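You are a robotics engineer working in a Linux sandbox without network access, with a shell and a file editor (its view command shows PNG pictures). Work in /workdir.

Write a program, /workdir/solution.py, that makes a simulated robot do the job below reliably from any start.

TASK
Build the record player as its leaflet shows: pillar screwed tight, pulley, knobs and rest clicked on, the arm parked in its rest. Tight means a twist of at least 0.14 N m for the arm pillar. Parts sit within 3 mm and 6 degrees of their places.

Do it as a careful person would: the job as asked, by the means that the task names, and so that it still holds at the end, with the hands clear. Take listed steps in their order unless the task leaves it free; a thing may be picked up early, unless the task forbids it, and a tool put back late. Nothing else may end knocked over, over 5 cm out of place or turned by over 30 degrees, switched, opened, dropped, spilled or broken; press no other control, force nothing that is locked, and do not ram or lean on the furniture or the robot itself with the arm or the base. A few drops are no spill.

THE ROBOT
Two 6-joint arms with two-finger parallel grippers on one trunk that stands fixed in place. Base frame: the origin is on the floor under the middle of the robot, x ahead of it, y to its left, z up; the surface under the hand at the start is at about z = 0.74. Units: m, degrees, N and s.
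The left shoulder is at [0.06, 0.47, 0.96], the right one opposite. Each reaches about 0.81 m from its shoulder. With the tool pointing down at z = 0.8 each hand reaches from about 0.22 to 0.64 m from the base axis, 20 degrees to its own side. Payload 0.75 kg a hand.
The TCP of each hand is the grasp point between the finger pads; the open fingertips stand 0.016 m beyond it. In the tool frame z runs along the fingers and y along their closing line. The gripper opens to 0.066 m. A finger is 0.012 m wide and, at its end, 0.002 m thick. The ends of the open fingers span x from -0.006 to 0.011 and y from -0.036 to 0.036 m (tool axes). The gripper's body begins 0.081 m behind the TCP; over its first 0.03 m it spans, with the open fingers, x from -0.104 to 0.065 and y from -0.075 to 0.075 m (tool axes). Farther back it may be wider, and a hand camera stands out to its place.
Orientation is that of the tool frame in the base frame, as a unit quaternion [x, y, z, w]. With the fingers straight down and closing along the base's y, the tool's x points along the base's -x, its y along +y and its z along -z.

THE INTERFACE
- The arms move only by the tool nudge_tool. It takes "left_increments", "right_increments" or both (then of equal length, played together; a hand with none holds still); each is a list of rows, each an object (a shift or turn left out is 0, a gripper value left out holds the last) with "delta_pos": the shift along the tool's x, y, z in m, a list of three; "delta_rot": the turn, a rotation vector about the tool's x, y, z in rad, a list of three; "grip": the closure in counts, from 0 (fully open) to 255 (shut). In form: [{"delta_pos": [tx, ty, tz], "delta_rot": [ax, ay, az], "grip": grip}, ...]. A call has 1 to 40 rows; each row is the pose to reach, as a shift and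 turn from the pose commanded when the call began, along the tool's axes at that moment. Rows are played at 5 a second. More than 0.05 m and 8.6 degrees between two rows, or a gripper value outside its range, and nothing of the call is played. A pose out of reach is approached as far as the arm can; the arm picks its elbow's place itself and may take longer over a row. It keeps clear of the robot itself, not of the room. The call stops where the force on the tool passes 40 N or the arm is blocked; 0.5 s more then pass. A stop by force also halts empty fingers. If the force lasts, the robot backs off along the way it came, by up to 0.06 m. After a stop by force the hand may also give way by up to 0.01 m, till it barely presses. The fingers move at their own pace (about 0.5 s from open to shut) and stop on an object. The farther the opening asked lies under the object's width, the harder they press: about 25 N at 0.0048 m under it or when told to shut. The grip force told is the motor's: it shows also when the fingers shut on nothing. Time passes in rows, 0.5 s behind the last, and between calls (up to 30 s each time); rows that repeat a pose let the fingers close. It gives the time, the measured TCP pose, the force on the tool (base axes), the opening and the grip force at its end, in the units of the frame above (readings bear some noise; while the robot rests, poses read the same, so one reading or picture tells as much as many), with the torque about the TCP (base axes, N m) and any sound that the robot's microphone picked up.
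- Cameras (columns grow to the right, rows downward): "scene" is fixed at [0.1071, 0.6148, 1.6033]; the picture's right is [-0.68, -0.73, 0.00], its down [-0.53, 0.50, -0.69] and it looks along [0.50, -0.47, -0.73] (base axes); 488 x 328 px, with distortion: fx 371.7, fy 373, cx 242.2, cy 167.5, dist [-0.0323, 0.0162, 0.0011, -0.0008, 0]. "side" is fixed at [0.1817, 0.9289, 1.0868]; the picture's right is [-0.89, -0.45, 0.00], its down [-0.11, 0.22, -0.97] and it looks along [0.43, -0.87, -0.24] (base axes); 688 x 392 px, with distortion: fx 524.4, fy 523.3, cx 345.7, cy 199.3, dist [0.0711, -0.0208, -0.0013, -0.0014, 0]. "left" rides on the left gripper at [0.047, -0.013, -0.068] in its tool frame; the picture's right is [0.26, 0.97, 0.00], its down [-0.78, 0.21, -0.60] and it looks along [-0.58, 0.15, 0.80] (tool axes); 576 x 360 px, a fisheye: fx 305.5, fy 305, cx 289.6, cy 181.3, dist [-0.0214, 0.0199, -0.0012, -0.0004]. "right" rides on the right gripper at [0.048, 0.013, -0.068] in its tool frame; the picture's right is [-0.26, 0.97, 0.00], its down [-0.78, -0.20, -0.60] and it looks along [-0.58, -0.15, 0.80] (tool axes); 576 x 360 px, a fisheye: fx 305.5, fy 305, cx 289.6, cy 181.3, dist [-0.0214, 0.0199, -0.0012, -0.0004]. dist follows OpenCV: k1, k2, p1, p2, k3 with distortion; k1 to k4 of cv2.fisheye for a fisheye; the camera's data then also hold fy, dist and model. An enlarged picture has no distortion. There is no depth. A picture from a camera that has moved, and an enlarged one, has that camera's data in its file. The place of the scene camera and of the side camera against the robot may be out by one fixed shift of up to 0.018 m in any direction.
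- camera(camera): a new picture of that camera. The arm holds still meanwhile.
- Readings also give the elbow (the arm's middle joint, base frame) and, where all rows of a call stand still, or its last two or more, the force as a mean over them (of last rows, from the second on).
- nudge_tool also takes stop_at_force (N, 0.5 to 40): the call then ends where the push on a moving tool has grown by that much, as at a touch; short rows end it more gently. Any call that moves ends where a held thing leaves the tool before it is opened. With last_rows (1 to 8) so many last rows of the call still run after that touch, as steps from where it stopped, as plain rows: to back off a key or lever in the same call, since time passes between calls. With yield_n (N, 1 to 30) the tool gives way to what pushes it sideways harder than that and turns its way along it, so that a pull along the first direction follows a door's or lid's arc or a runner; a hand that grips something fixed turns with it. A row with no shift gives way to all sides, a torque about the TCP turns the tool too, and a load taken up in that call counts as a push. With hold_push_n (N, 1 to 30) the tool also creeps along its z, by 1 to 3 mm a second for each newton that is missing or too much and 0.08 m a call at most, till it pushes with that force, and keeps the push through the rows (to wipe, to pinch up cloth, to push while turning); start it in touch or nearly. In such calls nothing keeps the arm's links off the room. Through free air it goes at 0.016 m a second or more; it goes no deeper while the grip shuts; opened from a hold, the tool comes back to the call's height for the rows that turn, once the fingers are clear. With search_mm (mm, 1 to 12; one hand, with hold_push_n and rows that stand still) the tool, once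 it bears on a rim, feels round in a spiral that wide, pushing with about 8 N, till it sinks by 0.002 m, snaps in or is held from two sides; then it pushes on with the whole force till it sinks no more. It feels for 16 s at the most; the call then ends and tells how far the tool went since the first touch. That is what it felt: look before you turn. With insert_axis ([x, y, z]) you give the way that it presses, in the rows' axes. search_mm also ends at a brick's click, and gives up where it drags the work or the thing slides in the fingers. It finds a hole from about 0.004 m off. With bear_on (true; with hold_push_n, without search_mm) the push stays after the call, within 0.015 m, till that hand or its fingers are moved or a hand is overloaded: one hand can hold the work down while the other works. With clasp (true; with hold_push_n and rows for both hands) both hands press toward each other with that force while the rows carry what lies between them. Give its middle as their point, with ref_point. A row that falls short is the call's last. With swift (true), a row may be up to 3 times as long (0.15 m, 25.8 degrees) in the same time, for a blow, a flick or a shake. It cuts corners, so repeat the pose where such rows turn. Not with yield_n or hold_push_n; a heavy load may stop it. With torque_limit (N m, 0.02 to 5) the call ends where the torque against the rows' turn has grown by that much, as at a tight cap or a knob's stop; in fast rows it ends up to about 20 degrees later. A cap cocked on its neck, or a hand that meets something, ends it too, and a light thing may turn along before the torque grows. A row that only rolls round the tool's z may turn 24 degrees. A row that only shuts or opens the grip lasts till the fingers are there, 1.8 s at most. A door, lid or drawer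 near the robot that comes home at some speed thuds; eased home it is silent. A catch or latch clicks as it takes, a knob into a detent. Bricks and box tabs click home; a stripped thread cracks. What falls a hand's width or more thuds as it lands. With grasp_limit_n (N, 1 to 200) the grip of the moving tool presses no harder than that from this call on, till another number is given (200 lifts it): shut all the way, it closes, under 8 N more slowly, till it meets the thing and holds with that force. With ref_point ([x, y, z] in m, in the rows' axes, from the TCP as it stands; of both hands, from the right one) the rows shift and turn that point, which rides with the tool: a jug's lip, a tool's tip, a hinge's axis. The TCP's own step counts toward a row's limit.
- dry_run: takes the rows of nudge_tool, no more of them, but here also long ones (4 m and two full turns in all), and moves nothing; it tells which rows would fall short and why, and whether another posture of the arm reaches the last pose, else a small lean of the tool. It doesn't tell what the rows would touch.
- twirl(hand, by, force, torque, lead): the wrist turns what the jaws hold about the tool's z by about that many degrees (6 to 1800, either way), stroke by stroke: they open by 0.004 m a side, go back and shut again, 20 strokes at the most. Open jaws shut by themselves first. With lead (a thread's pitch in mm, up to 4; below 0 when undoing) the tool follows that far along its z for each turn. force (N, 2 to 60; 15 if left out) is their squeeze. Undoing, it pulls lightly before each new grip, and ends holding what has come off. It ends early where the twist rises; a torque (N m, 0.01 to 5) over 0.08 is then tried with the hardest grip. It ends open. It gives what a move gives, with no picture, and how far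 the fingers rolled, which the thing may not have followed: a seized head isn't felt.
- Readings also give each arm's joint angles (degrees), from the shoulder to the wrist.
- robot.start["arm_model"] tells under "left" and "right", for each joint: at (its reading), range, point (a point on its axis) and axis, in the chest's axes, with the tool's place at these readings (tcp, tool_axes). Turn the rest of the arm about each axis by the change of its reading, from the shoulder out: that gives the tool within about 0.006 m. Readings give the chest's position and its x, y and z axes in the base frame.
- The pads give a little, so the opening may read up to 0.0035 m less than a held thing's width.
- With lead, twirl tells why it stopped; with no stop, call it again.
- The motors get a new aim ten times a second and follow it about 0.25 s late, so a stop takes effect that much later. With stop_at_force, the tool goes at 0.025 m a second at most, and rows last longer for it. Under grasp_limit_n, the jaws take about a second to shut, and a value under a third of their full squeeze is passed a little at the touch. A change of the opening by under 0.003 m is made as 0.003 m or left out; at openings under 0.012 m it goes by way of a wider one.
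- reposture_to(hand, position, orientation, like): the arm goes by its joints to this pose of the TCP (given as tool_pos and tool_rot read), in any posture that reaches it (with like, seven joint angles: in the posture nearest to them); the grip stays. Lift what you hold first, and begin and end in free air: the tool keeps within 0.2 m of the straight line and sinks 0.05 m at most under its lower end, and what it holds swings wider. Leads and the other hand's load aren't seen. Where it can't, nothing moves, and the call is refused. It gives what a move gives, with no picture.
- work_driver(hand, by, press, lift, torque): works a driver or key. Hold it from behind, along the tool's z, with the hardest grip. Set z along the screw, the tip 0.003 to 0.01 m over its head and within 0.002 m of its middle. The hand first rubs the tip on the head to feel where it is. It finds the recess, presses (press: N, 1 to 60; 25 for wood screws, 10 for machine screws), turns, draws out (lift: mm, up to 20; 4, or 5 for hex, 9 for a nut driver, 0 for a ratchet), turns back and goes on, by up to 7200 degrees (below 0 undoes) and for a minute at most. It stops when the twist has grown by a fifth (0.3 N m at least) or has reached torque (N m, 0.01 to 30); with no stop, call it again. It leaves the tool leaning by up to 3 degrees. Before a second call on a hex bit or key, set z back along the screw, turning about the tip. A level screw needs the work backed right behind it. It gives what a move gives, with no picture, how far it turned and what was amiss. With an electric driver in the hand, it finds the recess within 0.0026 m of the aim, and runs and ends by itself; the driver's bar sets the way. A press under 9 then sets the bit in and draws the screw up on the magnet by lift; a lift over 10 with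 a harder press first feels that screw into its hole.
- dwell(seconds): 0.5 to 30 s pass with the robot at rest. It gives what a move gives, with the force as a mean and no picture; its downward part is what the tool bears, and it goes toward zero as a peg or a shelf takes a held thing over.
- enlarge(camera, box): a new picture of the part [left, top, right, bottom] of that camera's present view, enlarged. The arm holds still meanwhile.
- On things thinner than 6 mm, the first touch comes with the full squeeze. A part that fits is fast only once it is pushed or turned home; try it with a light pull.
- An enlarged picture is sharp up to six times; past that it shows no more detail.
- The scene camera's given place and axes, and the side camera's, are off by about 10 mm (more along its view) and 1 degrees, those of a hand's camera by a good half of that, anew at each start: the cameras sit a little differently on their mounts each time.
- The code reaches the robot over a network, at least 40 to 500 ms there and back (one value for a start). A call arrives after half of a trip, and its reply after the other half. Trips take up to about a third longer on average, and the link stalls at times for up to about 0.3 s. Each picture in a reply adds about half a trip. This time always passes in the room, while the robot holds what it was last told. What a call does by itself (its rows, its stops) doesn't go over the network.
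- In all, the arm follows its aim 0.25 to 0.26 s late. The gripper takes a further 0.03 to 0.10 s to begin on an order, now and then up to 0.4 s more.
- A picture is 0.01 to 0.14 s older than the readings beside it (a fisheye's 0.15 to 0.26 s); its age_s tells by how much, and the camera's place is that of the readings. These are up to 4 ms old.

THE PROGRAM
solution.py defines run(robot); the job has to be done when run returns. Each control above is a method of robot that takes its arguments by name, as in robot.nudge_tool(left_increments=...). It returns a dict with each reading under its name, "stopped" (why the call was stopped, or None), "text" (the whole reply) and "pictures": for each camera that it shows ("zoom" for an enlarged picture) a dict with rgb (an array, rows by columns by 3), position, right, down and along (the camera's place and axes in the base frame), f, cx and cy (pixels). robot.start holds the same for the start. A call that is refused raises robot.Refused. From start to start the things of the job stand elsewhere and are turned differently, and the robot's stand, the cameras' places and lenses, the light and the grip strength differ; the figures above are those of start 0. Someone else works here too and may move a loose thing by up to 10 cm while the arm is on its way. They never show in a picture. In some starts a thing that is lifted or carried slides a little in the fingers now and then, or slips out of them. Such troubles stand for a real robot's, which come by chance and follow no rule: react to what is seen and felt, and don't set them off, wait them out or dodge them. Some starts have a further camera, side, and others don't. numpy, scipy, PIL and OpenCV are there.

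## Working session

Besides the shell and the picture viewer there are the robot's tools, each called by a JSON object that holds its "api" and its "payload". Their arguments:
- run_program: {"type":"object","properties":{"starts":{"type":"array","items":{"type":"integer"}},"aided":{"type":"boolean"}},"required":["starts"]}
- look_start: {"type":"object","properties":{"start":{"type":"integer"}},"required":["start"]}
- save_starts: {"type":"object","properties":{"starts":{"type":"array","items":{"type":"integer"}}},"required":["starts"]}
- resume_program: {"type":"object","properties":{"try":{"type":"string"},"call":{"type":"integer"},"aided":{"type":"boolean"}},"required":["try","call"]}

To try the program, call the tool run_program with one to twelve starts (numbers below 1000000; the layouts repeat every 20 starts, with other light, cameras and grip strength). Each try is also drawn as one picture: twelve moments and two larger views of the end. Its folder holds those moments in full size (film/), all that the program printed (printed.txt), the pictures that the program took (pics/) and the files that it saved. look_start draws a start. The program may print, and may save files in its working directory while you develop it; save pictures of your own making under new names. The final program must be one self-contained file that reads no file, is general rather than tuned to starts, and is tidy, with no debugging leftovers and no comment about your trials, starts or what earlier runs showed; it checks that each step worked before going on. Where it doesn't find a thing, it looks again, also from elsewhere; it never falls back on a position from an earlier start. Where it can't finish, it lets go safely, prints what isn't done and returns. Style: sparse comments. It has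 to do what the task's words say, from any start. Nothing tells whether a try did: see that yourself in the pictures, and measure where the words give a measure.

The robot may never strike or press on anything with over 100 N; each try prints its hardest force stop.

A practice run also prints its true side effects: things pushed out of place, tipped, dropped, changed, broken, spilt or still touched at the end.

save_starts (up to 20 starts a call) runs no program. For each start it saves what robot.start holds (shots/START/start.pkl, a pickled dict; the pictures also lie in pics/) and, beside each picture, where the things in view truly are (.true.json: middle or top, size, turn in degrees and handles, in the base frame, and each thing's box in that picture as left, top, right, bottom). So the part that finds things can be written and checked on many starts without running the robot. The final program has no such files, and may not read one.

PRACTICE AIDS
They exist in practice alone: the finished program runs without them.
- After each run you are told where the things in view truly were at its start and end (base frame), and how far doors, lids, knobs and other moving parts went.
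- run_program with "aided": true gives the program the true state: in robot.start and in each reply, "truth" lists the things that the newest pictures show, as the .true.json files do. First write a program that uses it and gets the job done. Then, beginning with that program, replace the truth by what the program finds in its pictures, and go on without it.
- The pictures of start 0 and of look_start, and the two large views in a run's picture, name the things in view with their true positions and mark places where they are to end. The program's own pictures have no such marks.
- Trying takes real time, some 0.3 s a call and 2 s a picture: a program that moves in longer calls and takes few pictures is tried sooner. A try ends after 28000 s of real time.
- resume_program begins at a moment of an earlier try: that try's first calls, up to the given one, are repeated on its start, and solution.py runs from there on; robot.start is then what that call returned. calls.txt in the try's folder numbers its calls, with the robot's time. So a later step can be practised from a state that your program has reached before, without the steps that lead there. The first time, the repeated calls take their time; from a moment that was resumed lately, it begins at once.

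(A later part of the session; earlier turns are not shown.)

```bash
cd /workdir && cat src/h_bench.py src/l_haul.py src/m_job.py
```

```text
GAP = 4 * MM
PINCH = TIP - 4 * MM * EZ
SLOPS = [(about(PINCH, turn(EZ, a) @ turn(EX, b)), np.hypot(a, b)) for a in (0, -15, 15, -30, 30, -42, 42) for b in (0, -12, 12, -22, 22)]
Move = collections.namedtuple("Move", "arm approach opening grasp width end final")


class Thing:
    """One part as it lies on the table or sits on the plinth."""

    def __init__(self, part, pose):
        self.part, self.pose = part, pose
        self.seat = None

    @property
    def middle(self):
        return apply(self.pose, self.part.middle)

    def put(self, pose):
        """Take a measured pose; a part that looks the same from both ends stays the way round it was."""
        reversed_ = self.part in REVERSIBLE and pose[:3, 2] @ (self.pose[:3, 2] + 0.5 * EZ) < 0
        self.pose = pose @ about(self.part.middle, UPSIDE_DOWN) if reversed_ else pose


class Bench:
    """What is known of the table, and how the arms can move a thing about on it."""

    def __init__(self, arms):
        self.arms, self.things, self.ghosts, self.flops = arms, [], [], []
        self.board = self.plinth = None

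    def place_plinth(self, pose):
        self.plinth = pose
        for thing in self.things:
            if thing.seat is not None:
                thing.pose = pose @ thing.seat

    def fitted(self, part):
        return [thing for thing in self.things if thing.part is part and thing.seat is not None]

    def loose(self):
        return [thing for thing in self.things if thing.seat is None]

    def missing(self):
        return [part for part in PARTS if sum(thing.part is part for thing in self.things) < len(part.seats)]

    def misfit(self, thing, seat):
        """How far a thing is short of a seat, how far beside its pin, and how far turned."""
        part, host = thing.part, self.host(thing.part)
        off, way = apply(host @ seat, part.middle) - thing.middle, host[:3, :3] @ part.way
        return off @ way, norm(np.cross(off, way)), part.turned(thing.pose, host @ seat)

    def threaded(self, thing):
        """Whether a thing already sits on its pin."""
        part = thing.part
        misfits = [self.misfit(thing, seat) for seat in part.seats if part is not TONE_ARM and (part.host is None or self.fitted(part.host))]
        return any(-5 * MM < short < part.depth - 1.7 * MM and beside < 4.5 * MM and turned < 12 for short, beside, turned in misfits)

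    def settle_in(self, thing, seat):
        thing.pose = self.host(thing.part) @ seat
        thing.seat = inv(self.plinth) @ thing.pose

    def host(self, part):
        """The pose of what a part goes onto."""
        return self.plinth if part.host is None else self.fitted(part.host)[0].pose

    def built(self, without=None):
        shape = Shape().add(PLINTH, np.eye(4))
        for thing in self.things:
            if thing.seat is not None and thing is not without:
                shape.add(thing.part.shape, thing.seat)
        return shape

    def placed(self, without=None):
        fixed = [(STAND, np.eye(4)), (BOARD, self.board), (LEAFLET, self.board), (PLINTH, self.plinth)]
        return [(shape, pose) for shape, pose in fixed if pose is not None] + [(t.part.shape, t.pose) for t in self.things if t is not without]

    def relief(self, without=None):
        return Relief(self.placed(without))

    def grounded(self, thing, relief):
        """The thing's pose with the height set right, where it lies about on the ground as mapped."""
        gap = relief.clearance(thing.pose, thing.part.cloud)
        return shifted(thing.pose, -gap * EZ) if abs(gap) < 7 * MM and thing.seat is None else thing.pose

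    def qualms(self, tools):
        """A cost for tool poses like those at which a grasp has failed."""
        return sum(4 * (norm(tools[..., :3, 3] - flop[:3, 3], axis=-1) < 0.02) * np.exp(6 * ((tools[..., :3, :3] * flop[:3, :3]).sum((-1, -2)) - 3)) for flop in self.flops)

    def efforts(self, part, poses, relief, slop=np.eye(4), spread=0.0, run_up=(0, 0, 0)):
        """For each pose of a part, arm and grasp: the least cost over the part's spins, and that spin."""
        if len(poses) > 8:
            batches = [self.efforts(part, poses[i:i + 8], relief, slop, spread, run_up) for i in range(0, len(poses), 8)]
            return tuple(np.concatenate(x) for x in zip(*batches))
        tools = (poses[:, None] @ part.spins)[:, :, None] @ (part.grasps @ slop)
        downward = (tools[..., 2, 2] < -0.3) & (np.abs(tools[..., 2, 1]) < 0.87)
        costs = np.full((len(self.arms),) + downward.shape, np.inf)
        for arm, cost in zip(self.arms, costs):
            P = tools[downward]
            cost[downward] = np.maximum(arm.strain(P), arm.strain(frame(None, run_up) @ P)) + 2 * (1 + P[:, 2, 2]) + 0.1 * (arm.joints(P)[0][:, 5] / 90) ** 2
        for width in np.unique(part.widths):
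            k = np.isfinite(costs).any(0) & (part.widths == width)
            costs[:, k] += relief.crowding(tools[k], width + 2 * GAP + spread) + self.qualms(tools[k])
        costs = costs.swapaxes(0, 1) + part.costs
        return costs.min(2), costs.argmin(2)

    def berths(self, part, relief, lay):
        """Poses in which the part lies one way on free, level ground, turned in every way, near each of some handy places."""
        points = (0.45, 0, 0) + grid(0.5, 0.015)
        points = points[np.abs(points[:, 0] - 0.46) < 0.16]
        points[:, 2] = relief.under(points)
        points = points[relief.under(points, 0.02) < np.minimum(points[:, 2], self.board[2, 3]) + 1.5 * MM]
        wanted = [(0.33, 0), (0.47, 0)] + [(x, side * y) for side in (1, -1) for x, y in ((0.45, 0.15), (0.4, 0.3), (0.52, 0.33))]
        outline, poses = apply(lay, part.cloud[::len(part.cloud) // 50]), []
        for spun in spins(24)[:24 // len(part.spins) if abs(lay[2, 2]) > 0.99 else 24]:
            places = points[:, None] + apply(spun, outline)
            lowest_ground = np.min([relief.under(places + 0.012 * d).min(1) for d in spins(4)[:, :3, 0]], axis=0)
            free = points[(relief.under(places, 0.02).max(1) < lowest_ground + 3 * MM) & (places[..., 0].min(1) > 0.29)]
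            poses += [frame(spun[:3, :3], free[k]) @ lay for k in {norm(free[:, :2] - w, axis=1).argmin() for w in wanted if len(free)}]
        return poses

    def stages(self, part, relief, lays):
        """Poses in which a part can wait for another grasp, and what it costs to use each."""
        found = [(pose, 1.5 + 2 * (part.round and abs(lay[2, 2]) < 0.99) + 0.7 * (lowest(pose, part.cloud) < TABLE + 0.004))
                 for lay in lays for pose in self.berths(part, relief, lay)]
        if part is TONE_ARM and self.fitted(PILLAR) and lays is part.waits[0]:
            poses = self.plinth @ part.seats[0] @ spins(24)
            found += [(pose, 1.5) for pose in poses[relief.clearance(poses, part.cloud[part.cloud[:, 1] < -0.02], 4 * MM) > 3 * MM]]
        return np.array([pose for pose, _ in found]).reshape(-1, 4, 4), np.array([cost for _, cost in found])

    def starts(self, thing, relief):
        """For each arm and grasp: the least cost of taking the thing where it lies, the tool's pose on it and the opening for that.
        Fingers that come askew turn the thing as they shut."""
        part, pose = thing.part, self.grounded(thing, relief)
        slops, askew = (np.array(x) for x in zip(*SLOPS))
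        costs, spun = (np.concatenate(x) for x in zip(*[self.efforts(part, pose[None], relief, slop, 0.4 * MM * a) for slop, a in SLOPS]))
        costs += (askew * (0.05 + part.radius))[:, None, None]
        k = costs.argmin(0)
        return costs.min(0), part.spins[np.take_along_axis(spun, k[None], 0)[0]] @ part.grasps @ slops[k], part.widths + 2 * GAP + 0.4 * MM * askew[k]

    def plan(self, thing, poses, run_up=(0, 0, 0)):
        """The next move that brings a thing nearer one of these poses, by way of other places and grasps where it has to."""
        part, relief, goals = thing.part, self.relief(thing), len(poses)
        if not goals:
            raise Stuck(thing)
        start, approaches, openings = self.starts(thing, relief)
        togo, tolls = np.zeros(goals), np.zeros(0)
        costs, spun = self.efforts(part, poses, relief, run_up=run_up)
        lean = np.degrees(np.arccos(np.clip(-poses[:, None, 2, :3] @ part.grasps[:, :3, 2].T, -1, 1)))
        costs += (lean / {PILLAR: 6, PLATTER: 15}.get(part, 35)) ** 2
        for lays, enough in zip(part.waits, (1.5, 5)):
            if (start + costs + togo[:, None, None]).min() > enough and np.isfinite(start.min()) and not self.threaded(thing):
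                stages, fees = self.stages(part, relief, lays)
                poses, togo, tolls = np.concatenate([poses, stages]), np.r_[togo, fees + np.inf], np.r_[tolls, fees]
                costs, spun = (np.concatenate(x) for x in zip((costs, spun), self.efforts(part, stages, relief)))
                for _ in range(4):
                    togo[goals:] = (costs[goals:] + (costs + togo[:, None, None]).min(0)).min((1, 2), initial=np.inf) + tolls
        total = start + costs + togo[:, None, None]
        if not np.isfinite(total.min()):
            raise Stuck(thing)
        k, i, g = np.unravel_index(total.argmin(), total.shape)
        move = Move(self.arms[i], approaches[i, g], openings[i, g], part.grasps[g], part.widths[g], poses[k] @ part.spins[spun[k, i, g]], k < goals)
        L('plan',part.name,self.arms[i].side,'goal' if k<goals else 'stage %s z%.0f'%(poses[k][:3,3],angle(poses[k][:3,2],EZ)),'cost %.1f %.1f %.1f'%(start[i,g],costs[k,i,g],togo[k]),'w%.0f/%.0f'%(mm(part.widths[g]),mm(move.opening)),'tilt %.0f %.0f'%(angle((thing.pose@move.approach)[:3,2],-EZ),angle((move.end@move.grasp)[:3,2],-EZ))) #dbg
        return move
FEET = np.array(list(itertools.product((-0.105, 0.105), (-0.075, 0.075), (0,))))
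SEATS = np.array([seat if part.host is None else part.host.seats[0] @ seat for part, seat in STEPS])
WORKPLACES = np.array([[seat[:3, 3], seat[:3, 3] + part.run_up + (part.host is not None) * part.middle] for seat, (part, _) in zip(SEATS, STEPS)])
Handle = collections.namedtuple("Handle", "point width step fitted cost")
HANDLES = [Handle(np.array(point) * MM, width * MM, *rest) for point, width, *rest in (
    ((*BEARING, 1), 16.4, 4, False, 0), ((*IDLER_PIN, 2), 6, 1, False, 0.6), ((*KNOB_SHAFTS[0], 0), 6, 2, False, 0.8),
    ((*KNOB_SHAFTS[1], 0), 6, 3, False, 0.8), ((*STUD, 0), 8, 5, False, 0.6), ((*PEG, 0), 6, 6, False, 2), ((*BEARING, 26), 38.2, 4, True, 0.6))]
Pull = collections.namedtuple("Pull", "gain handle path blockers climbs")


def flat(poses, points):
    """Points as seen in the frame of each of many poses, in plan."""
    return ((points - poses[..., None, :3, 3]) @ poses[..., :3, :3])[..., :2]


class Hauler(Fitter):
    """Drawing the plinth along, so that the hands reach its places."""

    def done(self, index):
        return any(norm(thing.seat[:3, 3] - SEATS[index, :3, 3]) < 0.012 for thing in self.fitted(STEPS[index][0]))

    @staticmethod
    def slides(start, point):
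        """The plinth's poses, each centimetre, when a point of it is pulled in each of many directions."""
        ways = 0.01 * spins(24)[:, :3, 0]
        poses = [np.tile(start, (len(ways), 1, 1))]
        for _ in range(26):
            across = np.cross(EZ, poses[-1][:, :3, :3] @ (point * (1, 1, 0)))
            turned = 1.3 * (across * ways).sum(1) / (0.129 ** 2 + 1.69 * (across ** 2).sum(1))
            pose = poses[-1].copy()
            pose[:, :3, :3] = spin(2, np.degrees(turned)) @ pose[:, :3, :3]
            pose[:, :3, 3] += ways - turned[:, None] * across
            poses.append(pose)
        return np.stack(poses, 1)

    def distances(self, poses, points):
        """How far points of the plinth are from each shoulder, in plan."""
        places = points @ np.swapaxes(poses[..., :3, :3], -1, -2) + poses[..., None, :3, 3]
        return np.array([norm((places - arm.shoulder)[..., :2], axis=-1) for arm in self.arms])

    def hardship(self, poses, index):
        """A cost for how far out the places for this and the later steps lie; the platter is too large to be handed over."""
        far, cost = np.maximum(*(self.distances(poses, WORKPLACES[:, k]) for k in (0, 1))), 0
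        close = np.maximum(0, (0.29 - poses[..., 0, :3] @ WORKPLACES[:, 0].T - poses[..., 0, 3:]) / 0.025) ** 2
        bearers = [self.arms.index(self.nearest_arm(thing.middle)) for thing in self.loose() if thing.part is PLATTER]
        for k, (part, _) in list(enumerate(STEPS))[index:]:
            near = far[bearers[0], ..., k] - 0.02 if part is PLATTER and bearers else far[..., k].min(0)
            own = np.maximum(0, (near - 0.56) / 0.014 if part is PILLAR else (near - 0.61) / 0.028) ** 2 + close[..., k]
            cost = cost + (8 * np.sqrt(own + 4) - 16 if k == index else 1.5 * np.sqrt(own + 4) - 3)
        return cost

    def footing(self, poses, handle):
        """Along paths of the plinth: a cost for standing over the board's edge, and whether feet have had to climb it."""
        places = np.vstack([FEET, np.zeros(3)]) @ np.swapaxes(poses[..., :3, :3], -1, -2) + poses[..., None, :3, 3]
        off = (np.abs(apply(inv(self.board), places)[..., :2]) - (0.43, 0.165)).max(-1)
        feet, farthest = off[..., :4], np.maximum.accumulate(off[..., :4], 1)
        climbing = np.maximum.accumulate((farthest > 0.008) & (feet < np.minimum(0.014, farthest - 0.003)), 1)
        lifted = (unit(FEET) @ handle.point > 0.045) & (not handle.fitted)
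        teeters = np.maximum(0, 1 - np.abs(off[..., 4]) / 0.04)
        return 2.5 * (feet.max(-1) > -0.008) + 3 * teeters + np.where(climbing, np.where(lifted, 2, np.inf), 0).max(-1), climbing.any(-1)

    def pulls(self, start, index, stuck):
        """The best straight pulls by each handle in each direction; gain is what one saves less what it costs."""
        loose = [thing for thing in self.loose() if np.abs(flat(self.plinth, thing.middle[None]) / (0.125, 0.095)).max() > 1]
        edges = [(0.215, y, 0) for y in np.arange(-0.6, 0.6, 0.03)] + [apply(self.board, (x, 0.195, 0)) for x in np.arange(-0.51, -0.08, 0.03)]
        fixed = [apply(self.board, solid.corners[::2]) for solid in BOARD.solids[1:]] + [np.array(edges)]
        obstacles = [(None, points) for points in fixed] + [(thing, apply(thing.pose, thing.part.cloud[::7])) for thing in loose]
        for handle in HANDLES:
            if self.done(handle.step) != handle.fitted:
                continue
            poses, touched = self.slides(start, handle.point), {}
            cost, climbs = self.footing(poses, handle)
            cost += self.hardship(poses, index)
            for thing, points in obstacles:
                gap = norm(np.maximum(np.abs(flat(poses, points)) - (0.125, 0.095), 0), axis=-1).min(-1)
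                hit = touched[thing] = np.maximum.accumulate(gap < np.minimum(gap[:, :1] - 0.002, 0.018), 1)
                crowds = 0 if thing is None else np.maximum(0, 1 - gap / 0.035) * (40 if thing in stuck else 2)
                cost += np.where(hit, np.inf if thing is None or thing in stuck else 5, crowds)
            reach = self.distances(poses, handle.point[None])[..., 0].min(0)
            strain = np.maximum(0, np.maximum.accumulate(reach, 1) - 0.62) / np.where(climbs, 0.028, 0.04)
            toll = np.where(strain < 2.5, strain ** 2, np.inf)
            gain = cost[0, 0] - cost - toll - handle.cost - 0.15 * np.arange(poses.shape[1])
            for way, end in {(way, end + least) for least in (2, 4) for way, end in enumerate(gain[:, least:].argmax(1))}:
                if np.isfinite(gain[way, end]):
                    yield Pull(gain[way, end], handle, poses[way, :end + 1], [thing for thing in loose if touched[thing][way, end]], climbs[way, min(end, 7)])

    def best_pulls(self, index, stuck):
        """Pulls, the best first; while the work would stay too far, each counts with the best series that can follow it."""
        pulls, seen = list(self.pulls(self.plinth, index, stuck)), set()
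        series = [(pull.gain, k, pull.path[-1]) for k, pull in enumerate(pulls)]
        while series and len(seen) < 150:
            gain, k, pose = series.pop(np.argmax([gain for gain, _, _ in series]))
            pulls[k] = pulls[k]._replace(gain=max(gain, pulls[k].gain))
            if self.hardship(pose if gain > 0 else self.plinth, index) < 14:
                break
            cell = tuple(np.round([*pose[:2, 3] / 0.015, heading(pose[:3, 0]) / 5]))
            if cell not in seen:
                seen.add(cell)
                series += [(gain + pull.gain - 1, k, pull.path[-1]) for pull in self.pulls(pose, index, stuck) if pull.gain > -25]
        return sorted(pulls, key=lambda pull: -pull.gain)[:12]

    def hold_for(self, handle, path):
        """The move that takes a handle and draws it along a path, with a finger behind it if that can be; or None."""
        grasps = spins(24)[:, None] @ np.array([g[0] for g in pinches((0, 0, 0), EX, 0, 4)])
        grasps = grasps[grasps[..., 2, 2] < -0.6]
        grasps[:, :3, 3] += handle.point + np.outer(1.2 * MM - lowest(grasps, finger_cloud(0)), EZ)
        tools, opening = path[[0, -1], None] @ grasps, handle.width + 2 * GAP
        way = unit(apply(path[-1], handle.point) - apply(path[0], handle.point))
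        cost = np.array([arm.strain(tools).sum(0) + 0.1 * (arm.joints(tools[0])[0][:, 5] / 90) ** 2 for arm in self.arms])
        cost += 4 * (1 + grasps[:, 2, 2]) + 4 * (1 - (tools[0, :, :3, 1] @ way) ** 2) + self.relief().crowding(frame(None, 2 * MM * EZ) @ tools[0], opening)
        cost += self.qualms(tools[0])
        i, g = np.unravel_index(cost.argmin(), cost.shape)
        return Move(self.arms[i], grasps[g], opening, grasps[g], handle.width, path[-1], True) if np.isfinite(cost.min()) else None

    def clear(self, thing, path):
        """Put a part down out of the plinth's way."""
        relief = Relief(self.placed(thing) + [(PLINTH, pose) for pose in path[::-3]])
        move = self.take(thing, lambda: self.plan(thing, self.stages(thing.part, relief, thing.part.waits[0])[0]))
        self.lay(move.arm, move.end)

    @staticmethod
    def hoisted(arm, tools):
        """The fingertips' path a little higher up, with the hand leaning so that the shoulder, which is weak at long reach, need not rise."""
        leans = np.arange(-25, 25, 0.5)
        tools = np.array([shifted(tools[0], 5 * MM * EZ)] + [shifted(tool, 0.01 * EZ) for tool in tools])
        options = tools[:, None] @ np.array([about(PINCH, turn(EY, a)) for a in leans])
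        q, stretch = arm.joints(options)
        cost = np.maximum(0, arm.joints(arm.pose)[0][1] - q[..., 1]) + 0.03 * np.abs(leans) + 99 * (stretch > 0.602)
        return options[range(len(tools)), cost.argmin(1)]

    def draw(self, move, pull, path):
        """Draw the plinth along a path by a handle; where feet hang over the board's edge, lift them onto it."""
        arm, point, start = move.arm, pull.handle.point, self.plinth
        self.seize(move, self.built().around(point, 0.03), start, point, 0.024, self.relief())
        tools, before = path @ inv(start) @ arm.pose, arm.pose
        way = unit(tools[-1, :3, 3] - tools[0, :3, 3])
        tools = self.hoisted(arm, tools) if pull.climbs else tools[1:]
        stopped = arm.follow(tools, 3 * way + 9 * EZ if pull.climbs else 5 * way)
        for _ in range(0 if pull.climbs else 3):
            behind = arm.miss(tools[-1]) * (1, 1, 0)
            if not stopped and norm(behind) > 8 * MM and norm(arm["force"][:2]) < 19:
                stopped = arm.correct(shifted(arm.pose, unit(behind) * min(norm(behind), 0.012)), within=MM)
        L('drawn',stopped,'asked',mm(tools[-1][:3,3]-before[:3,3]),'got',mm(arm.pose[:3,3]-before[:3,3]),'skew %.0f tilt %.0f'%(np.degrees(np.arccos(abs(before[:3,1]@way))),angle(before[:3,2],-EZ)),'F',arm['force'],'w',arm['width'],self.robot.n) #dbg
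        self.place_plinth(shifted(path[-1], -arm.miss(tools[-1]) * (1, 1, 0)))
        if pull.climbs and not stopped:
            arm.bear(shifted(arm.pose, (before[2, 3] - arm.pose[2, 3]) * EZ), -EZ, 0)
        self.release(arm)
        self.find_plinth(arm, 25)
        L('moved',dpose(start,self.plinth)) #dbg
        return apart(start, self.plinth)[0] > 0.25 * apart(start, path[-1])[0]

    def bring_near(self, index, stuck):
        """Move the plinth for as long as that makes the work easier."""
        for least in [3.5] + [1.5] * 9:
            for pull in self.best_pulls(index, stuck):
                path = pull.path[:6 if pull.climbs else 8]
                move = self.hold_for(pull.handle, path) if pull.gain > least else None
                if move is not None:
                    break
            else:
                return
            L('PULL',index,'gain %.1f'%pull.gain,mm(pull.handle.point),move.arm.side,mm(pull.path[-1][:2,3]-pull.path[0][:2,3]),'%.0f deg'%wrap(heading(pull.path[-1][:3,0])-heading(pull.path[0][:3,0])),[t.part.name for t in pull.blockers],'climbs'*int(pull.climbs)) #dbg
            if pull.blockers:
                self.clear(pull.blockers[0], pull.path)
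            elif not self.draw(move, pull, path):
                raise Trouble("the plinth does not follow")
            checkpoint(self,'drawn') #dbg
class Builder(Hauler):
    """The job as a whole."""

    def spare(self, part, seat):
        """The loose part of a kind that lies nearest a seat; one that shows nowhere on the table is sought at that seat."""
        place = self.host(part) @ seat
        if part in self.missing():
            self.survey()
        spares = [thing for thing in self.loose() if thing.part is part]
        if not spares:
            spares = [Thing(part, place)]
            self.things += spares
            self.locate(self.nearest_arm(place[:3, 3]), spares[0])
        return min(spares, key=lambda thing: norm(thing.middle - place[:3, 3]))

    def let_go(self):
        """Get both hands empty and off the work; gives the things that had slipped out of them."""
        slipped = []
        for arm in self.arms:
            arm.command, arm.slack = arm.read(), np.zeros(6)
            if arm.load is not None and self.holds(arm) and not self.threaded(Thing(arm.load.part, arm.pose @ arm.held)):
                self.shed(arm)
            if arm.load is not None or arm["gripper_force"] > 3:
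                slipped += [arm.load] if arm.load is not None else []
                self.release(arm)
        return slipped

    def recover(self, trouble, thorough):
        """Find out how things stand after a mishap."""
        lost = [thing for thing in self.let_go() if not self.threaded(thing)]
        if isinstance(trouble, Lost):
            lost.append(trouble.thing)
            self.ghosts.append(trouble.thing)
        self.things = [thing for thing in self.things if thing not in lost]
        self.find_plinth(self.active or self.nearest_arm(self.plinth[:3, 3]), 25)
        if thorough:
            self.things = [thing for thing in self.things if thing.seat is not None or self.threaded(thing)]
            self.survey()
        elif lost:
            self.survey(near=lost[0].middle)
        self.review((TONE_ARM,))

    def pending(self):
        return [index for index in range(len(STEPS)) if not self.done(index)]

    def review(self, parts):
        """Tell whether these parts, which only lie in their places, are still there."""
        return all(self.inspect(self.nearest_arm(thing.middle), thing, part.seats[0]) for part in parts for thing in self.fitted(part))

    def build(self):
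        """Take the leaflet's steps in turn, starting a step afresh after each mishap."""
        mishaps, stuck, trouble = collections.Counter(), [], None
        while max(mishaps.values(), default=0) < 15:
            index = min(self.pending(), default=None)
            try:
                if not self.things:
                    self.survey(self.orient())
                    checkpoint(self,'surveyed') #dbg
                elif trouble is not None:
                    self.recover(trouble, mishaps[index] % 4 == 0)
                elif index is not None:
                    self.bring_near(index, stuck)
                    self.fit(self.spare(*STEPS[index]), STEPS[index][1])
                    stuck = []
                    checkpoint(self,'STEP %d %s'%(index,STEPS[index][0].name)) #dbg
                elif self.review((TONE_ARM, WEIGHT)):
                    return
                trouble = None
            except (Trouble, self.robot.Refused, ValueError, IndexError, cv2.error) as error:
                trouble = error
                stuck += [error.thing] if isinstance(error, Stuck) else []
                mishaps[index] += 1
                print(f"Trying again: {error}")
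                L('!! TROUBLE',index,error,'call',self.robot.n,[l.strip() for l in traceback.format_exc().splitlines() if ', in ' in l][-1][-30:]) #dbg
                checkpoint(self,'trouble') #dbg


def run(robot):
    robot = Spy(robot) #dbg
    builder = Builder(robot)
    finish(builder)


def finish(builder):
    builder.build()
    try:
        builder.let_go()
        if builder.active is not None:
            builder.park(builder.active)
    except (Trouble, builder.robot.Refused) as trouble:
        print(trouble)
    left = [STEPS[index][0].name for index in builder.pending()]
    print("Not fitted: " + ", ".join(left) if left else "The record player is built.")
    verdict(builder) #dbg
    L('END',left,'t',builder.robot.t,'cpu',time.process_time()) #dbg
```

```bash
cd /workdir && cat src/g_parts.py src/j_hands.py; cat dev/p3.py dev/whole.py dev/ed.py
```

```text
def pinches(point, closing, width, bite=4, tip=TIP, cost=0.0, pitch=7.5):
    """Grasps (tool pose in the part's frame, width, cost) on a point, from all round a closing line; in mm."""
    grasps = []
    for side, degrees in itertools.product((1, -1), np.arange(0, 360, pitch)):
        z = turn(closing, degrees) @ (EY if abs(closing[2]) > 1e-6 else -EZ)
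        R = np.c_[np.cross(side * closing, z), side * closing, z]
        grasps.append((frame(R, (np.array(point) + bite * z) * MM - R @ tip), width * MM, cost))
    return grasps


def spins(count):
    return np.array([frame(turn(EZ, 360 * i / count)) for i in range(count)])


LEAD = 2.4 * MM
UPRIGHT, ON_SIDE, ON_FLANK, UPSIDE_DOWN = np.eye(3), turn(EX, 90), turn(EY, 90), turn(EX, 180)


class Part:
    """A kind of part: its shape, the ways it lies and is held, how it goes onto its host, and where one that clicks is pressed."""

    def __init__(self, name, shape, paint, grasps, folds, lays, seats, depth, way=-EZ, host=None, crown=None):
        self.name, self.shape, self.paint, self.spins, self.host = name, shape, paint, spins(folds), host
        self.crown, self.clicks = crown, crown is not None
        self.seats = [frame(seat[:3, :3], seat[:3, 3] * MM) for seat in seats]
        self.depth, self.way, self.round, self.twins = depth * MM, way, folds > 2, []
        self.run_up = -way * (self.depth + 0.014)
        self.cloud = np.vstack([shape.corners, shape.edges(EX)[0][::9]])
        self.middle = (self.cloud.min(0) + self.cloud.max(0)) / 2
        self.radius = norm(self.cloud - self.middle, axis=1).max()
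        self.waits = [self.lying(R) for R in lays[:1]], [self.lying(R) for R in lays[1:]]
        leans = [turn(EX, 20), turn(EX, 40)] if self.round and len(lays) > 1 else []
        self.attitudes = np.array([spun @ self.lying(R) for R in [*lays, *leans]
                                   for spun in spins(1 if self.round and abs(R[2, 2]) > 0.99 else 60 if self.radius > 0.05 else 24)])
        self.odds = np.where(np.arange(len(self.attitudes)) < len(self.attitudes) - 24 * len(leans), 1, 0.9)
        self.grasps, self.widths, self.costs = (np.array(x) for x in zip(*[g for g in grasps if self.allows(*g[:2])]))

    def lying(self, R):
        return frame(R, -R @ self.middle * (1, 1, 0) - (self.cloud @ R[2]).min() * EZ)

    def allows(self, grasp, width):
        """Whether the hand keeps clear of the part but for the two pads."""
        fingers = apply(grasp, (finger_cloud(width)[:, None] + grid(2 * MM, 2 * MM, (EX, EZ))[1::2]).reshape(-1, 3))
        return min(solid.gap(fingers).min() for solid in self.shape.solids) > -0.3 * MM and apply(inv(grasp), self.cloud)[:, 2].min() > -0.06

    def turned(self, A, B):
        """The angle between two poses of the part, its symmetry aside."""
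        if not self.round:
            return min(apart(A, B @ spun)[1] for spun in self.spins)
        tilt = angle(A[:3, 2], B[:3, 2])
        return min(tilt, 180 - tilt) if self in REVERSIBLE else tilt


def pulley_grasps():
    return [g for z, bite, cost, pitch in ((8, 4, 0, 7.5), (9, 2, 0.5, 7.5), (3, 3, 0.8, 15), (11, 3, 0.8, 15)) for g in pinches((0, 0, z), EX, 13.8, bite, cost=cost, pitch=pitch)]


def pillar_grasps():
    return pinches((0, 0, 25), EX, 22.1, 6, TIP * EZ) + pinches((0, 0, 26), EX, 22.1, 3, cost=0.4) + pinches((0, 0, 6.5), EX, 27, 3, cost=2, pitch=15)


def rest_grasps():
    return [g for closing in (EX, EY) for z, bite, cost in ((26, 4, 0), (26, 1, 0.3), (13, 2.5, 0.5)) for g in pinches((0, 0, z), closing, 13.5, bite, cost=cost)]


def tone_arm_grasps():
    hub = [g for h in (0, -20, 20) for g in pinches((0, 0, 10), turn(EZ, h) @ EX, 22, cost=abs(h) / 60)]
    tube = itertools.product(((-25, 0.8), (21, 1.2)), range(0, 180, 15))
    return hub + [g for (y, cost), h in tube for g in pinches((0, y, 9.2), turn(EY, h) @ EX, 8, 3, cost=cost, pitch=10)]


def head_grasps():
    return pinches((0, -16, 0), EX, 17.8) + pinches((0, -16, 0), EY, 32, cost=0.3) + pinches((0, -16, -2), EZ, 18, cost=0.6)


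PULLEY = Part("pulley", pulley_shape(), "brass", pulley_grasps(), 24, (UPRIGHT, ON_SIDE), [at(*MOTOR, 2.8)], 9.5, crown=14)
IDLER = Part("idler wheel", idler_shape(), "red", pinches((0, 0, 6.5), EX, 35.5, 3), 24, (UPRIGHT, ON_SIDE), [at(*IDLER_PIN, 4)], 12.3)
KNOB = Part("knob", knob_shape(), "brass", pinches((0, 0, 9), EX, 22), 24, (UPRIGHT, ON_SIDE, UPSIDE_DOWN),
            [at(*shaft, 0.9) for shaft in KNOB_SHAFTS], 9.7, crown=16.5)
PLATTER = Part("platter", platter_shape(), "brown", pinches((0, 0, 30), EX, 38.2), 24, (UPRIGHT,), [at(*BEARING, 3)], 13.3)
PILLAR = Part("pillar", pillar_shape(), "black", pillar_grasps(), 24, (UPRIGHT, turn(EX, 98), UPSIDE_DOWN), [at(*STUD, 0)], 10.2)
REST = Part("arm rest", rest_shape(), "black", rest_grasps(), 2, (UPRIGHT, ON_SIDE, ON_FLANK, UPSIDE_DOWN), [at(*PEG, 0)], 8, crown=38)
TONE_ARM = Part("tone arm", tone_arm_shape(), "grey", tone_arm_grasps(), 1, (turn(EX, 4) @ ON_FLANK, turn(EX, 4) @ ON_FLANK.T, turn(EX, 9), turn(EX, 3) @ turn(EY, 180)),
                [at(*STUD, 32)], 12.2)
WEIGHT = Part("balance weight", weight_shape(), "brass", pinches((0, 0, 9), EX, 23.3), 24, (UPRIGHT, ON_SIDE), [shifted(ALONG_Y, (0, 11, 9.2))], 28.6, -EY, TONE_ARM)
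HEAD = Part("pickup head", head_shape(), "red", head_grasps(), 1, (UPRIGHT, ON_SIDE, ON_SIDE.T, ON_FLANK, ON_FLANK.T, UPSIDE_DOWN),
            [at(0, -104.6, 9.2)], 14.8, EY, TONE_ARM)
PARTS = [PULLEY, IDLER, KNOB, PLATTER, PILLAR, REST, TONE_ARM, WEIGHT, HEAD]
STEPS = [(part, seat) for part in PARTS for seat in part.seats]
REVERSIBLE = (PULLEY, IDLER, WEIGHT)
PILLAR.twins, KNOB.twins = ([about(part.middle, UPSIDE_DOWN)] for part in (PILLAR, KNOB))
TONE_ARM.waits = TONE_ARM.waits[0] + TONE_ARM.waits[1][:1], TONE_ARM.waits[1][2:]
TONE_ARM.twins = [about(9.2 * MM * EZ, turn(EY, a)) for a in range(30, 360, 30)]
REST.twins = [about(REST.middle, turn(EZ, a) @ R) for a in (0, 90) for R in (UPRIGHT, UPSIDE_DOWN)][1:]


def likeness(views, part, pose, doubt=0.003, degrees=8):
    """The pose fitted from a near guess, and how well its edges and paints then agree with the pictures (0 to 1)."""
    pose, met = settle(views, part.shape, pose, doubt, degrees)
    return pose, (met + np.mean([match(view, part.shape, pose[None], apply(pose, part.middle), 2 * MM)[0][0] for view in views])) / 2


def polish(views, part, pose, score):
    """Try poses near a fit, and look-alike ones, for a better one."""
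    tilt = min(18, 0.3 / part.radius)
    jolts = [frame(None, 2.5 * MM * d) for d in AXES] + [about(part.middle, turn(d, tilt)) for d in AXES if not (part.round and d[2])]
    for _ in range(4):
        best = max((likeness(views, part, pose @ jolt) for jolt in jolts + part.twins), key=lambda fit: fit[1])
        if best[1] < score + 0.004:
            break
        pose, score = best
    return pose, score


def identify(views, part, place, reach, tries=6):
    """The pose of a part that lies somewhere within reach of a place on the ground, and its likeness."""
    poses = frame(None, place) @ part.attitudes
    middles = poses[:, :3, :3] @ part.middle + poses[:, :3, 3]
    centre = np.r_[place[:2], np.median(middles[:, 2])]
    scores, shifts = (np.array(x) for x in zip(*[match(view, part.shape, poses, centre, reach) for view in views]))
    taken, fits, scores = [], [(poses[0], 0.0)], scores.mean(0) * part.odds
    for k in np.argsort(-scores):
        if len(taken) == tries or scores[k] < max(0.25, 0.75 * scores.max()):
            break
        if all(part.turned(poses[k], other) > 22 for other in taken):
            taken.append(poses[k])
            seen = middles[k] + shifts[:, k]
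            pose = shifted(poses[k], crossing(views, seen, seen.mean(0), 0.003) - middles[k])
            fits.append(likeness(views, part, settle(views, part.shape, pose, 0.003, 8)[0]))
    return max(fits, key=lambda fit: fit[1])
class Hands(Eyes):
    """Taking things and putting them down."""

    def seize(self, move, shape, pose, middle, radius, relief, sunk=0.0):
        """Come up to something, look once more, and shut the fingers on it. Gives its pose."""
        arm, wide = move.arm, min(FULL_OPENING, move.opening + 0.022)
        mapped = shifted(pose @ move.approach, sunk * EZ)
        backs = np.array([frame(None, -d * EZ) for d in np.arange(0.032, 0.09, 0.01)])
        clear = relief.clearance(mapped @ backs, np.vstack([finger_cloud(wide), body_cloud(wide)]), 8 * MM) > 0.012
        self.go(arm, pose @ move.approach @ backs[clear.argmax()], wide)
        view = arm.zoom(apply(pose, middle), radius + 0.008)
        found, met = track([view], shape, pose, middle, 0.006, 2)
        L('pregrasp met %.2f'%met,dpose(pose,found),show(view,[(shape,found)],'pre')) #dbg
        if met < 0.5:
            raise Trouble("what the hand was to take is not there")
        tool, roomy = found @ move.approach, np.isfinite(relief.crowding(mapped, move.opening + 2 * GAP))
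        arm.grip(min(FULL_OPENING, move.opening + (2.2 if roomy else 0.4) * GAP) if move.width else 0)
        arrived = arm.feed(tool, tool[:3, 2], slow=4 * MM, stride=2.5 * MM)
        L('at grasp',arrived,dpose(tool,arm.pose)) #dbg
        if not arrived and arm.miss(tool) @ tool[:3, 2] > 3.5 * MM:
            self.flops.append(tool)
            self.retreat(arm)
            raise Trouble("the fingers are blocked")
        self.clench(arm, move.width)
        return found

    @staticmethod
    def clench(arm, width):
        arm.grip(0)
        if not -4.5 * MM < arm.grip(0) - width < 1.6 * MM:
            raise Trouble("the grasp has missed")

    def pick(self, thing, move):
        arm, part, relief = move.arm, thing.part, self.relief(thing)
        sunk = (self.grounded(thing, relief) - thing.pose)[2, 3]
        thing.pose = self.seize(move, part.shape, thing.pose, part.middle, part.radius, relief, sunk)
        astray = arm.miss(thing.pose @ move.approach) @ arm.pose[:3, :3] * (1, 0, 1)
        arm.load, arm.pinch, arm.held = thing, move.width, shifted(inv(move.grasp), astray)
        if not self.threaded(thing):
            ensure(arm.bear(shifted(arm.pose, 0.03 * EZ), EZ, 5 * (part is PLATTER)))
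            arm.tare()
            self.gauge(arm)

    def gauge(self, arm):
        """Measure how the load sits in the fingers; it can only have slid and turned between the pads."""
        part, pads = arm.load.part, frame(None, PINCH)
        view = arm.zoom(apply(arm.pose @ arm.held, part.middle), part.radius + 0.008)
        shape, best = Shape().add(part.shape, inv(pads) @ arm.held), (None, 0)
        for doubt, degrees in ((0.003, 0), (0.009, 0), (0.009, 12), (0.009, -12), (0.009, 25), (0.009, -25)):
            guess = view.tool @ pads @ frame(turn(EY, degrees))
            shifts = grid(doubt, 0.5 * MM, guess[:3, [0, 2]].T)
            start = shifted(guess, shifts[scan(view, shape, guess, shifts, 3).argmax()])
            fit = refine([view], shape, start, (14, 10, 8, 6, 4), ((doubt / 3, 0.5 * MM, doubt / 3), (2, 4, 2)), anchor=guess)
            best = max(best, fit, key=lambda fit: fit[1])
            if best[1] > 0.68:
                break
        L('held met %.2f'%best[1],dpose(view.tool@pads,best[0]) if best[1] else '','w',arm['width'],show(view,[(shape,best[0] if best[1] else view.tool@pads),(finger_edges(arm.pinch),view.tool)],'held')) #dbg
        if best[1] < 0.45 or not self.holds(arm):
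            raise Trouble(f"the {part.name} has slipped")
        arm.held = inv(view.tool) @ best[0] @ inv(pads) @ arm.held

    @staticmethod
    def holds(arm):
        return arm["width"] > arm.pinch - 5 * MM

    def lay(self, arm, end):
        """Put the load down, by feel."""
        self.go(arm, shifted(end @ inv(arm.held), 0.022 * EZ))
        self.gauge(arm)
        self.lower(arm, end)

    def lower(self, arm, end):
        arm.feed(shifted(end @ inv(arm.held), -8 * MM * EZ), -EZ, apply(arm.held, arm.load.part.middle), slow=0.013)
        self.release(arm)

    def shed(self, arm):
        """Put the load down on a free place, lying as it lay; failing that, on what is below it."""
        thing, relief = arm.load, self.relief(arm.load)
        ends = np.array(self.berths(thing.part, relief, thing.part.lying(thing.pose[:3, :3])) + [thing.pose])
        ends = (ends[:, None] @ thing.part.spins).reshape(-1, 4, 4)
        tools = frame(None, 2 * MM * EZ) @ ends @ inv(arm.held)
        cost = arm.strain(tools) + relief.crowding(tools, arm.pinch + 2 * GAP) + 2 * norm(tools[:, :3, 3] - arm.pose[:3, 3], axis=1)
        try:
            self.go(arm, shifted(tools[np.r_[cost[:-1], 99].argmin()], 0.02 * EZ))
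        except Trouble as trouble:
            print(trouble)
        self.lower(arm, shifted(arm.pose @ arm.held, -relief.clearance(arm.pose, arm.cloud()) * EZ))

    def release(self, arm):
        """Ease off, open and draw back."""
        arm.relax()
        relief, width = self.relief(arm.load), float(arm["width"]) + MM
        if arm.load is not None:
            arm.load.pose, arm.load = arm.pose @ arm.held, None
        roomy = np.isfinite(relief.crowding(shifted(arm.pose, 3 * MM * EZ), width + 4 * GAP))
        if width > 3 * MM:
            arm.grip(min(FULL_OPENING, width + (4.2 if roomy else 2.4) * GAP))
        self.retreat(arm)

    @staticmethod
    def retreat(arm):
        back = -arm.pose[:3, 2]
        arm.bear(shifted(arm.pose, 0.035 * back), back, 0)

    def take(self, thing, plan):
        """Measure a thing and pick it up for the move that plan() then gives."""
        arm = self.nearest_arm(thing.middle)
        self.locate(arm, thing)
        move = plan()
        if move.arm is not arm:
            self.locate(move.arm, thing)
            move = plan()
        self.pick(thing, move)
        return move
"""python dev/p3.py trials layouts... : plan whole jobs offline with noise"""
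exec(open('/workdir/dev/p1.py').read().split("if __name__")[0])
import re
out=[]
def L(*a): out.append(' '.join(map(str,a)))
def checkpoint(*a): pass
def print_(*a): pass
class Sim(Builder):
    def draw(s,move,pull,path):
        d=path[-1][:3,3]-path[0][:3,3]; k=s.rng.normal(1.03,0.12)
        if pull.climbs: k=s.rng.uniform(0.4,1)
        yaw=wrap(heading(path[-1][:3,0])-heading(path[0][:3,0]))
        s.place_plinth(about(path[0][:3,3]+d*k,turn(EZ,yaw*k+s.rng.normal(0,2.5)))@shifted(path[0],d*k+s.rng.normal(0,0.003,3)*(1,1,0))); s.active=move.arm; s.txt+='^' if pull.climbs else '<'; return True
    def take(s,t,plan):
        s.cur=t; s.standpoints(s.nearest_arm(t.middle),t); m=plan(); s.standpoints(m.arm,t); s.txt+=m.arm.side[0]
        m.arm.load,m.arm.held,m.arm.pinch=t,inv(m.grasp),m.width
        c=[float(x) for x in re.search(r'cost (\S+) (\S+) ',out[-1]).groups()]
        if max(c)>3.5: s.txt+='(%.0f)'%max(c)
        return m
    def lay(s,arm,end): s.cur.pose=about(end[:3,3],turn(EZ,s.rng.normal(0,2)))@shifted(end,s.rng.normal(0,0.001,3)*(1,1,0)); arm.load=None
    def mount(s,arm,seat):
        t=s.cur; part=t.part; host=s.host(part); mouth=seat[:3,3]-part.way*part.depth
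        s.peeks(arm,host@frame(seat[:3,:3],mouth)@inv(arm.held),apply(host,seat[:3,3] if part is TONE_ARM else mouth))
        if part is PILLAR:
            k=sum(s.strokes(arm,s.plinth@seat,s.plinth@seat@inv(arm.held),s.relief(t)))
            if k<200: s.txt+='(stroke %d)'%k
            if k<30: raise Trouble('no stroke')
        t.pose=host@seat; arm.load=None; return True
    def inspect(s,arm,t,seat,w=0): s.standpoints(arm,t); s.settle_in(t,seat); return True
import zlib
def real(b,n):
    d,_,c=n.partition('@'); d=glob.glob('/workdir/runs/'+d.replace('_','_start'))[0]
    c=c or re.search(r'CK surveyed call (\d+)',open(d+'/log.txt').read())[1]
    o=load(f'{d}/ck_{c}.pkl',Fake()); b.things,b.board,b.plinth=o.things,o.board,o.plinth
    for a,x in zip(b.arms,o.arms): a.offsets=x.offsets
    return b
def trial(n,k):
    b=Sim(Fake()); b.rng=rng=np.random.default_rng(zlib.crc32(str((n,k)).encode())); b=real(b,n) if isinstance(n,str) else (seed(b,n),b)[1]; b.txt=''; t0=time.process_time()
    sh=about(np.array((0.5,0,0)),turn(EZ,rng.normal(0,0.4)))@frame(None,rng.normal(0,0.005,3)*(1,1,0))
    b.plinth,b.board=sh@b.plinth,sh@b.board
    for t in b.things: t.pose=sh@t.pose
    for i,(part,seat) in enumerate(STEPS):
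        stuck=[]
        if b.done(i): continue
        if rng.random()<0.1:
            t=b.spare(part,seat); R=b.relief(t)
            for _ in range(30):
                p=about(t.middle,turn(EZ,rng.uniform(-60,60))); p=shifted(p@t.pose,turn(EZ,rng.uniform(0,360))@EX*rng.uniform(0.03,0.1))
                if abs(R.clearance(p,t.part.cloud,0.008))<0.004 and apply(p,t.part.middle)[0]<0.72: t.pose=p; b.txt+='~'; break
        for tries in range(5):
            try: b.bring_near(i,stuck); b.fit(b.spare(part,seat),seat); break
            except Trouble as e:
                for a in b.arms: a.load=None
                b.txt+='!%s!'%str(e)[-14:]; stuck+=[e.thing] if isinstance(e,Stuck) else []
        else:
            b.txt+=' FAILED'; save(b,f'/tmp/fail_{n}_{k}.pkl'); break
        b.txt+=' '
    print(n,k,b.txt,'|',mm(b.plinth[:2,3]).round(),'%.0f'%heading(b.plinth[:3,0]),'%.0fs'%(time.process_time()-t0),flush=True)
if __name__=='__main__':
    lo,hi=map(int,sys.argv[1].split(':'))
    for n in [int(a) if a.isdigit() else a for a in sys.argv[2:]]:
        for k in range(lo,hi): trial(n,k)
exec(open('/workdir/dev/exp.py').read())
whole=run
def run(robot): guarded(lambda: whole(robot))
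def sub(f,a,b):
    f='/workdir/src/'+f; s=open(f).read(); assert a in s,(f,a); open(f,'w').write(s.replace(a,b,1))
def cut(f,a,b,new):
    f='/workdir/src/'+f; s=open(f).read(); i=s.index(a); j=s.index(b,i+1) if b else len(s); open(f,'w').write(s[:i]+new+s[j:])
```

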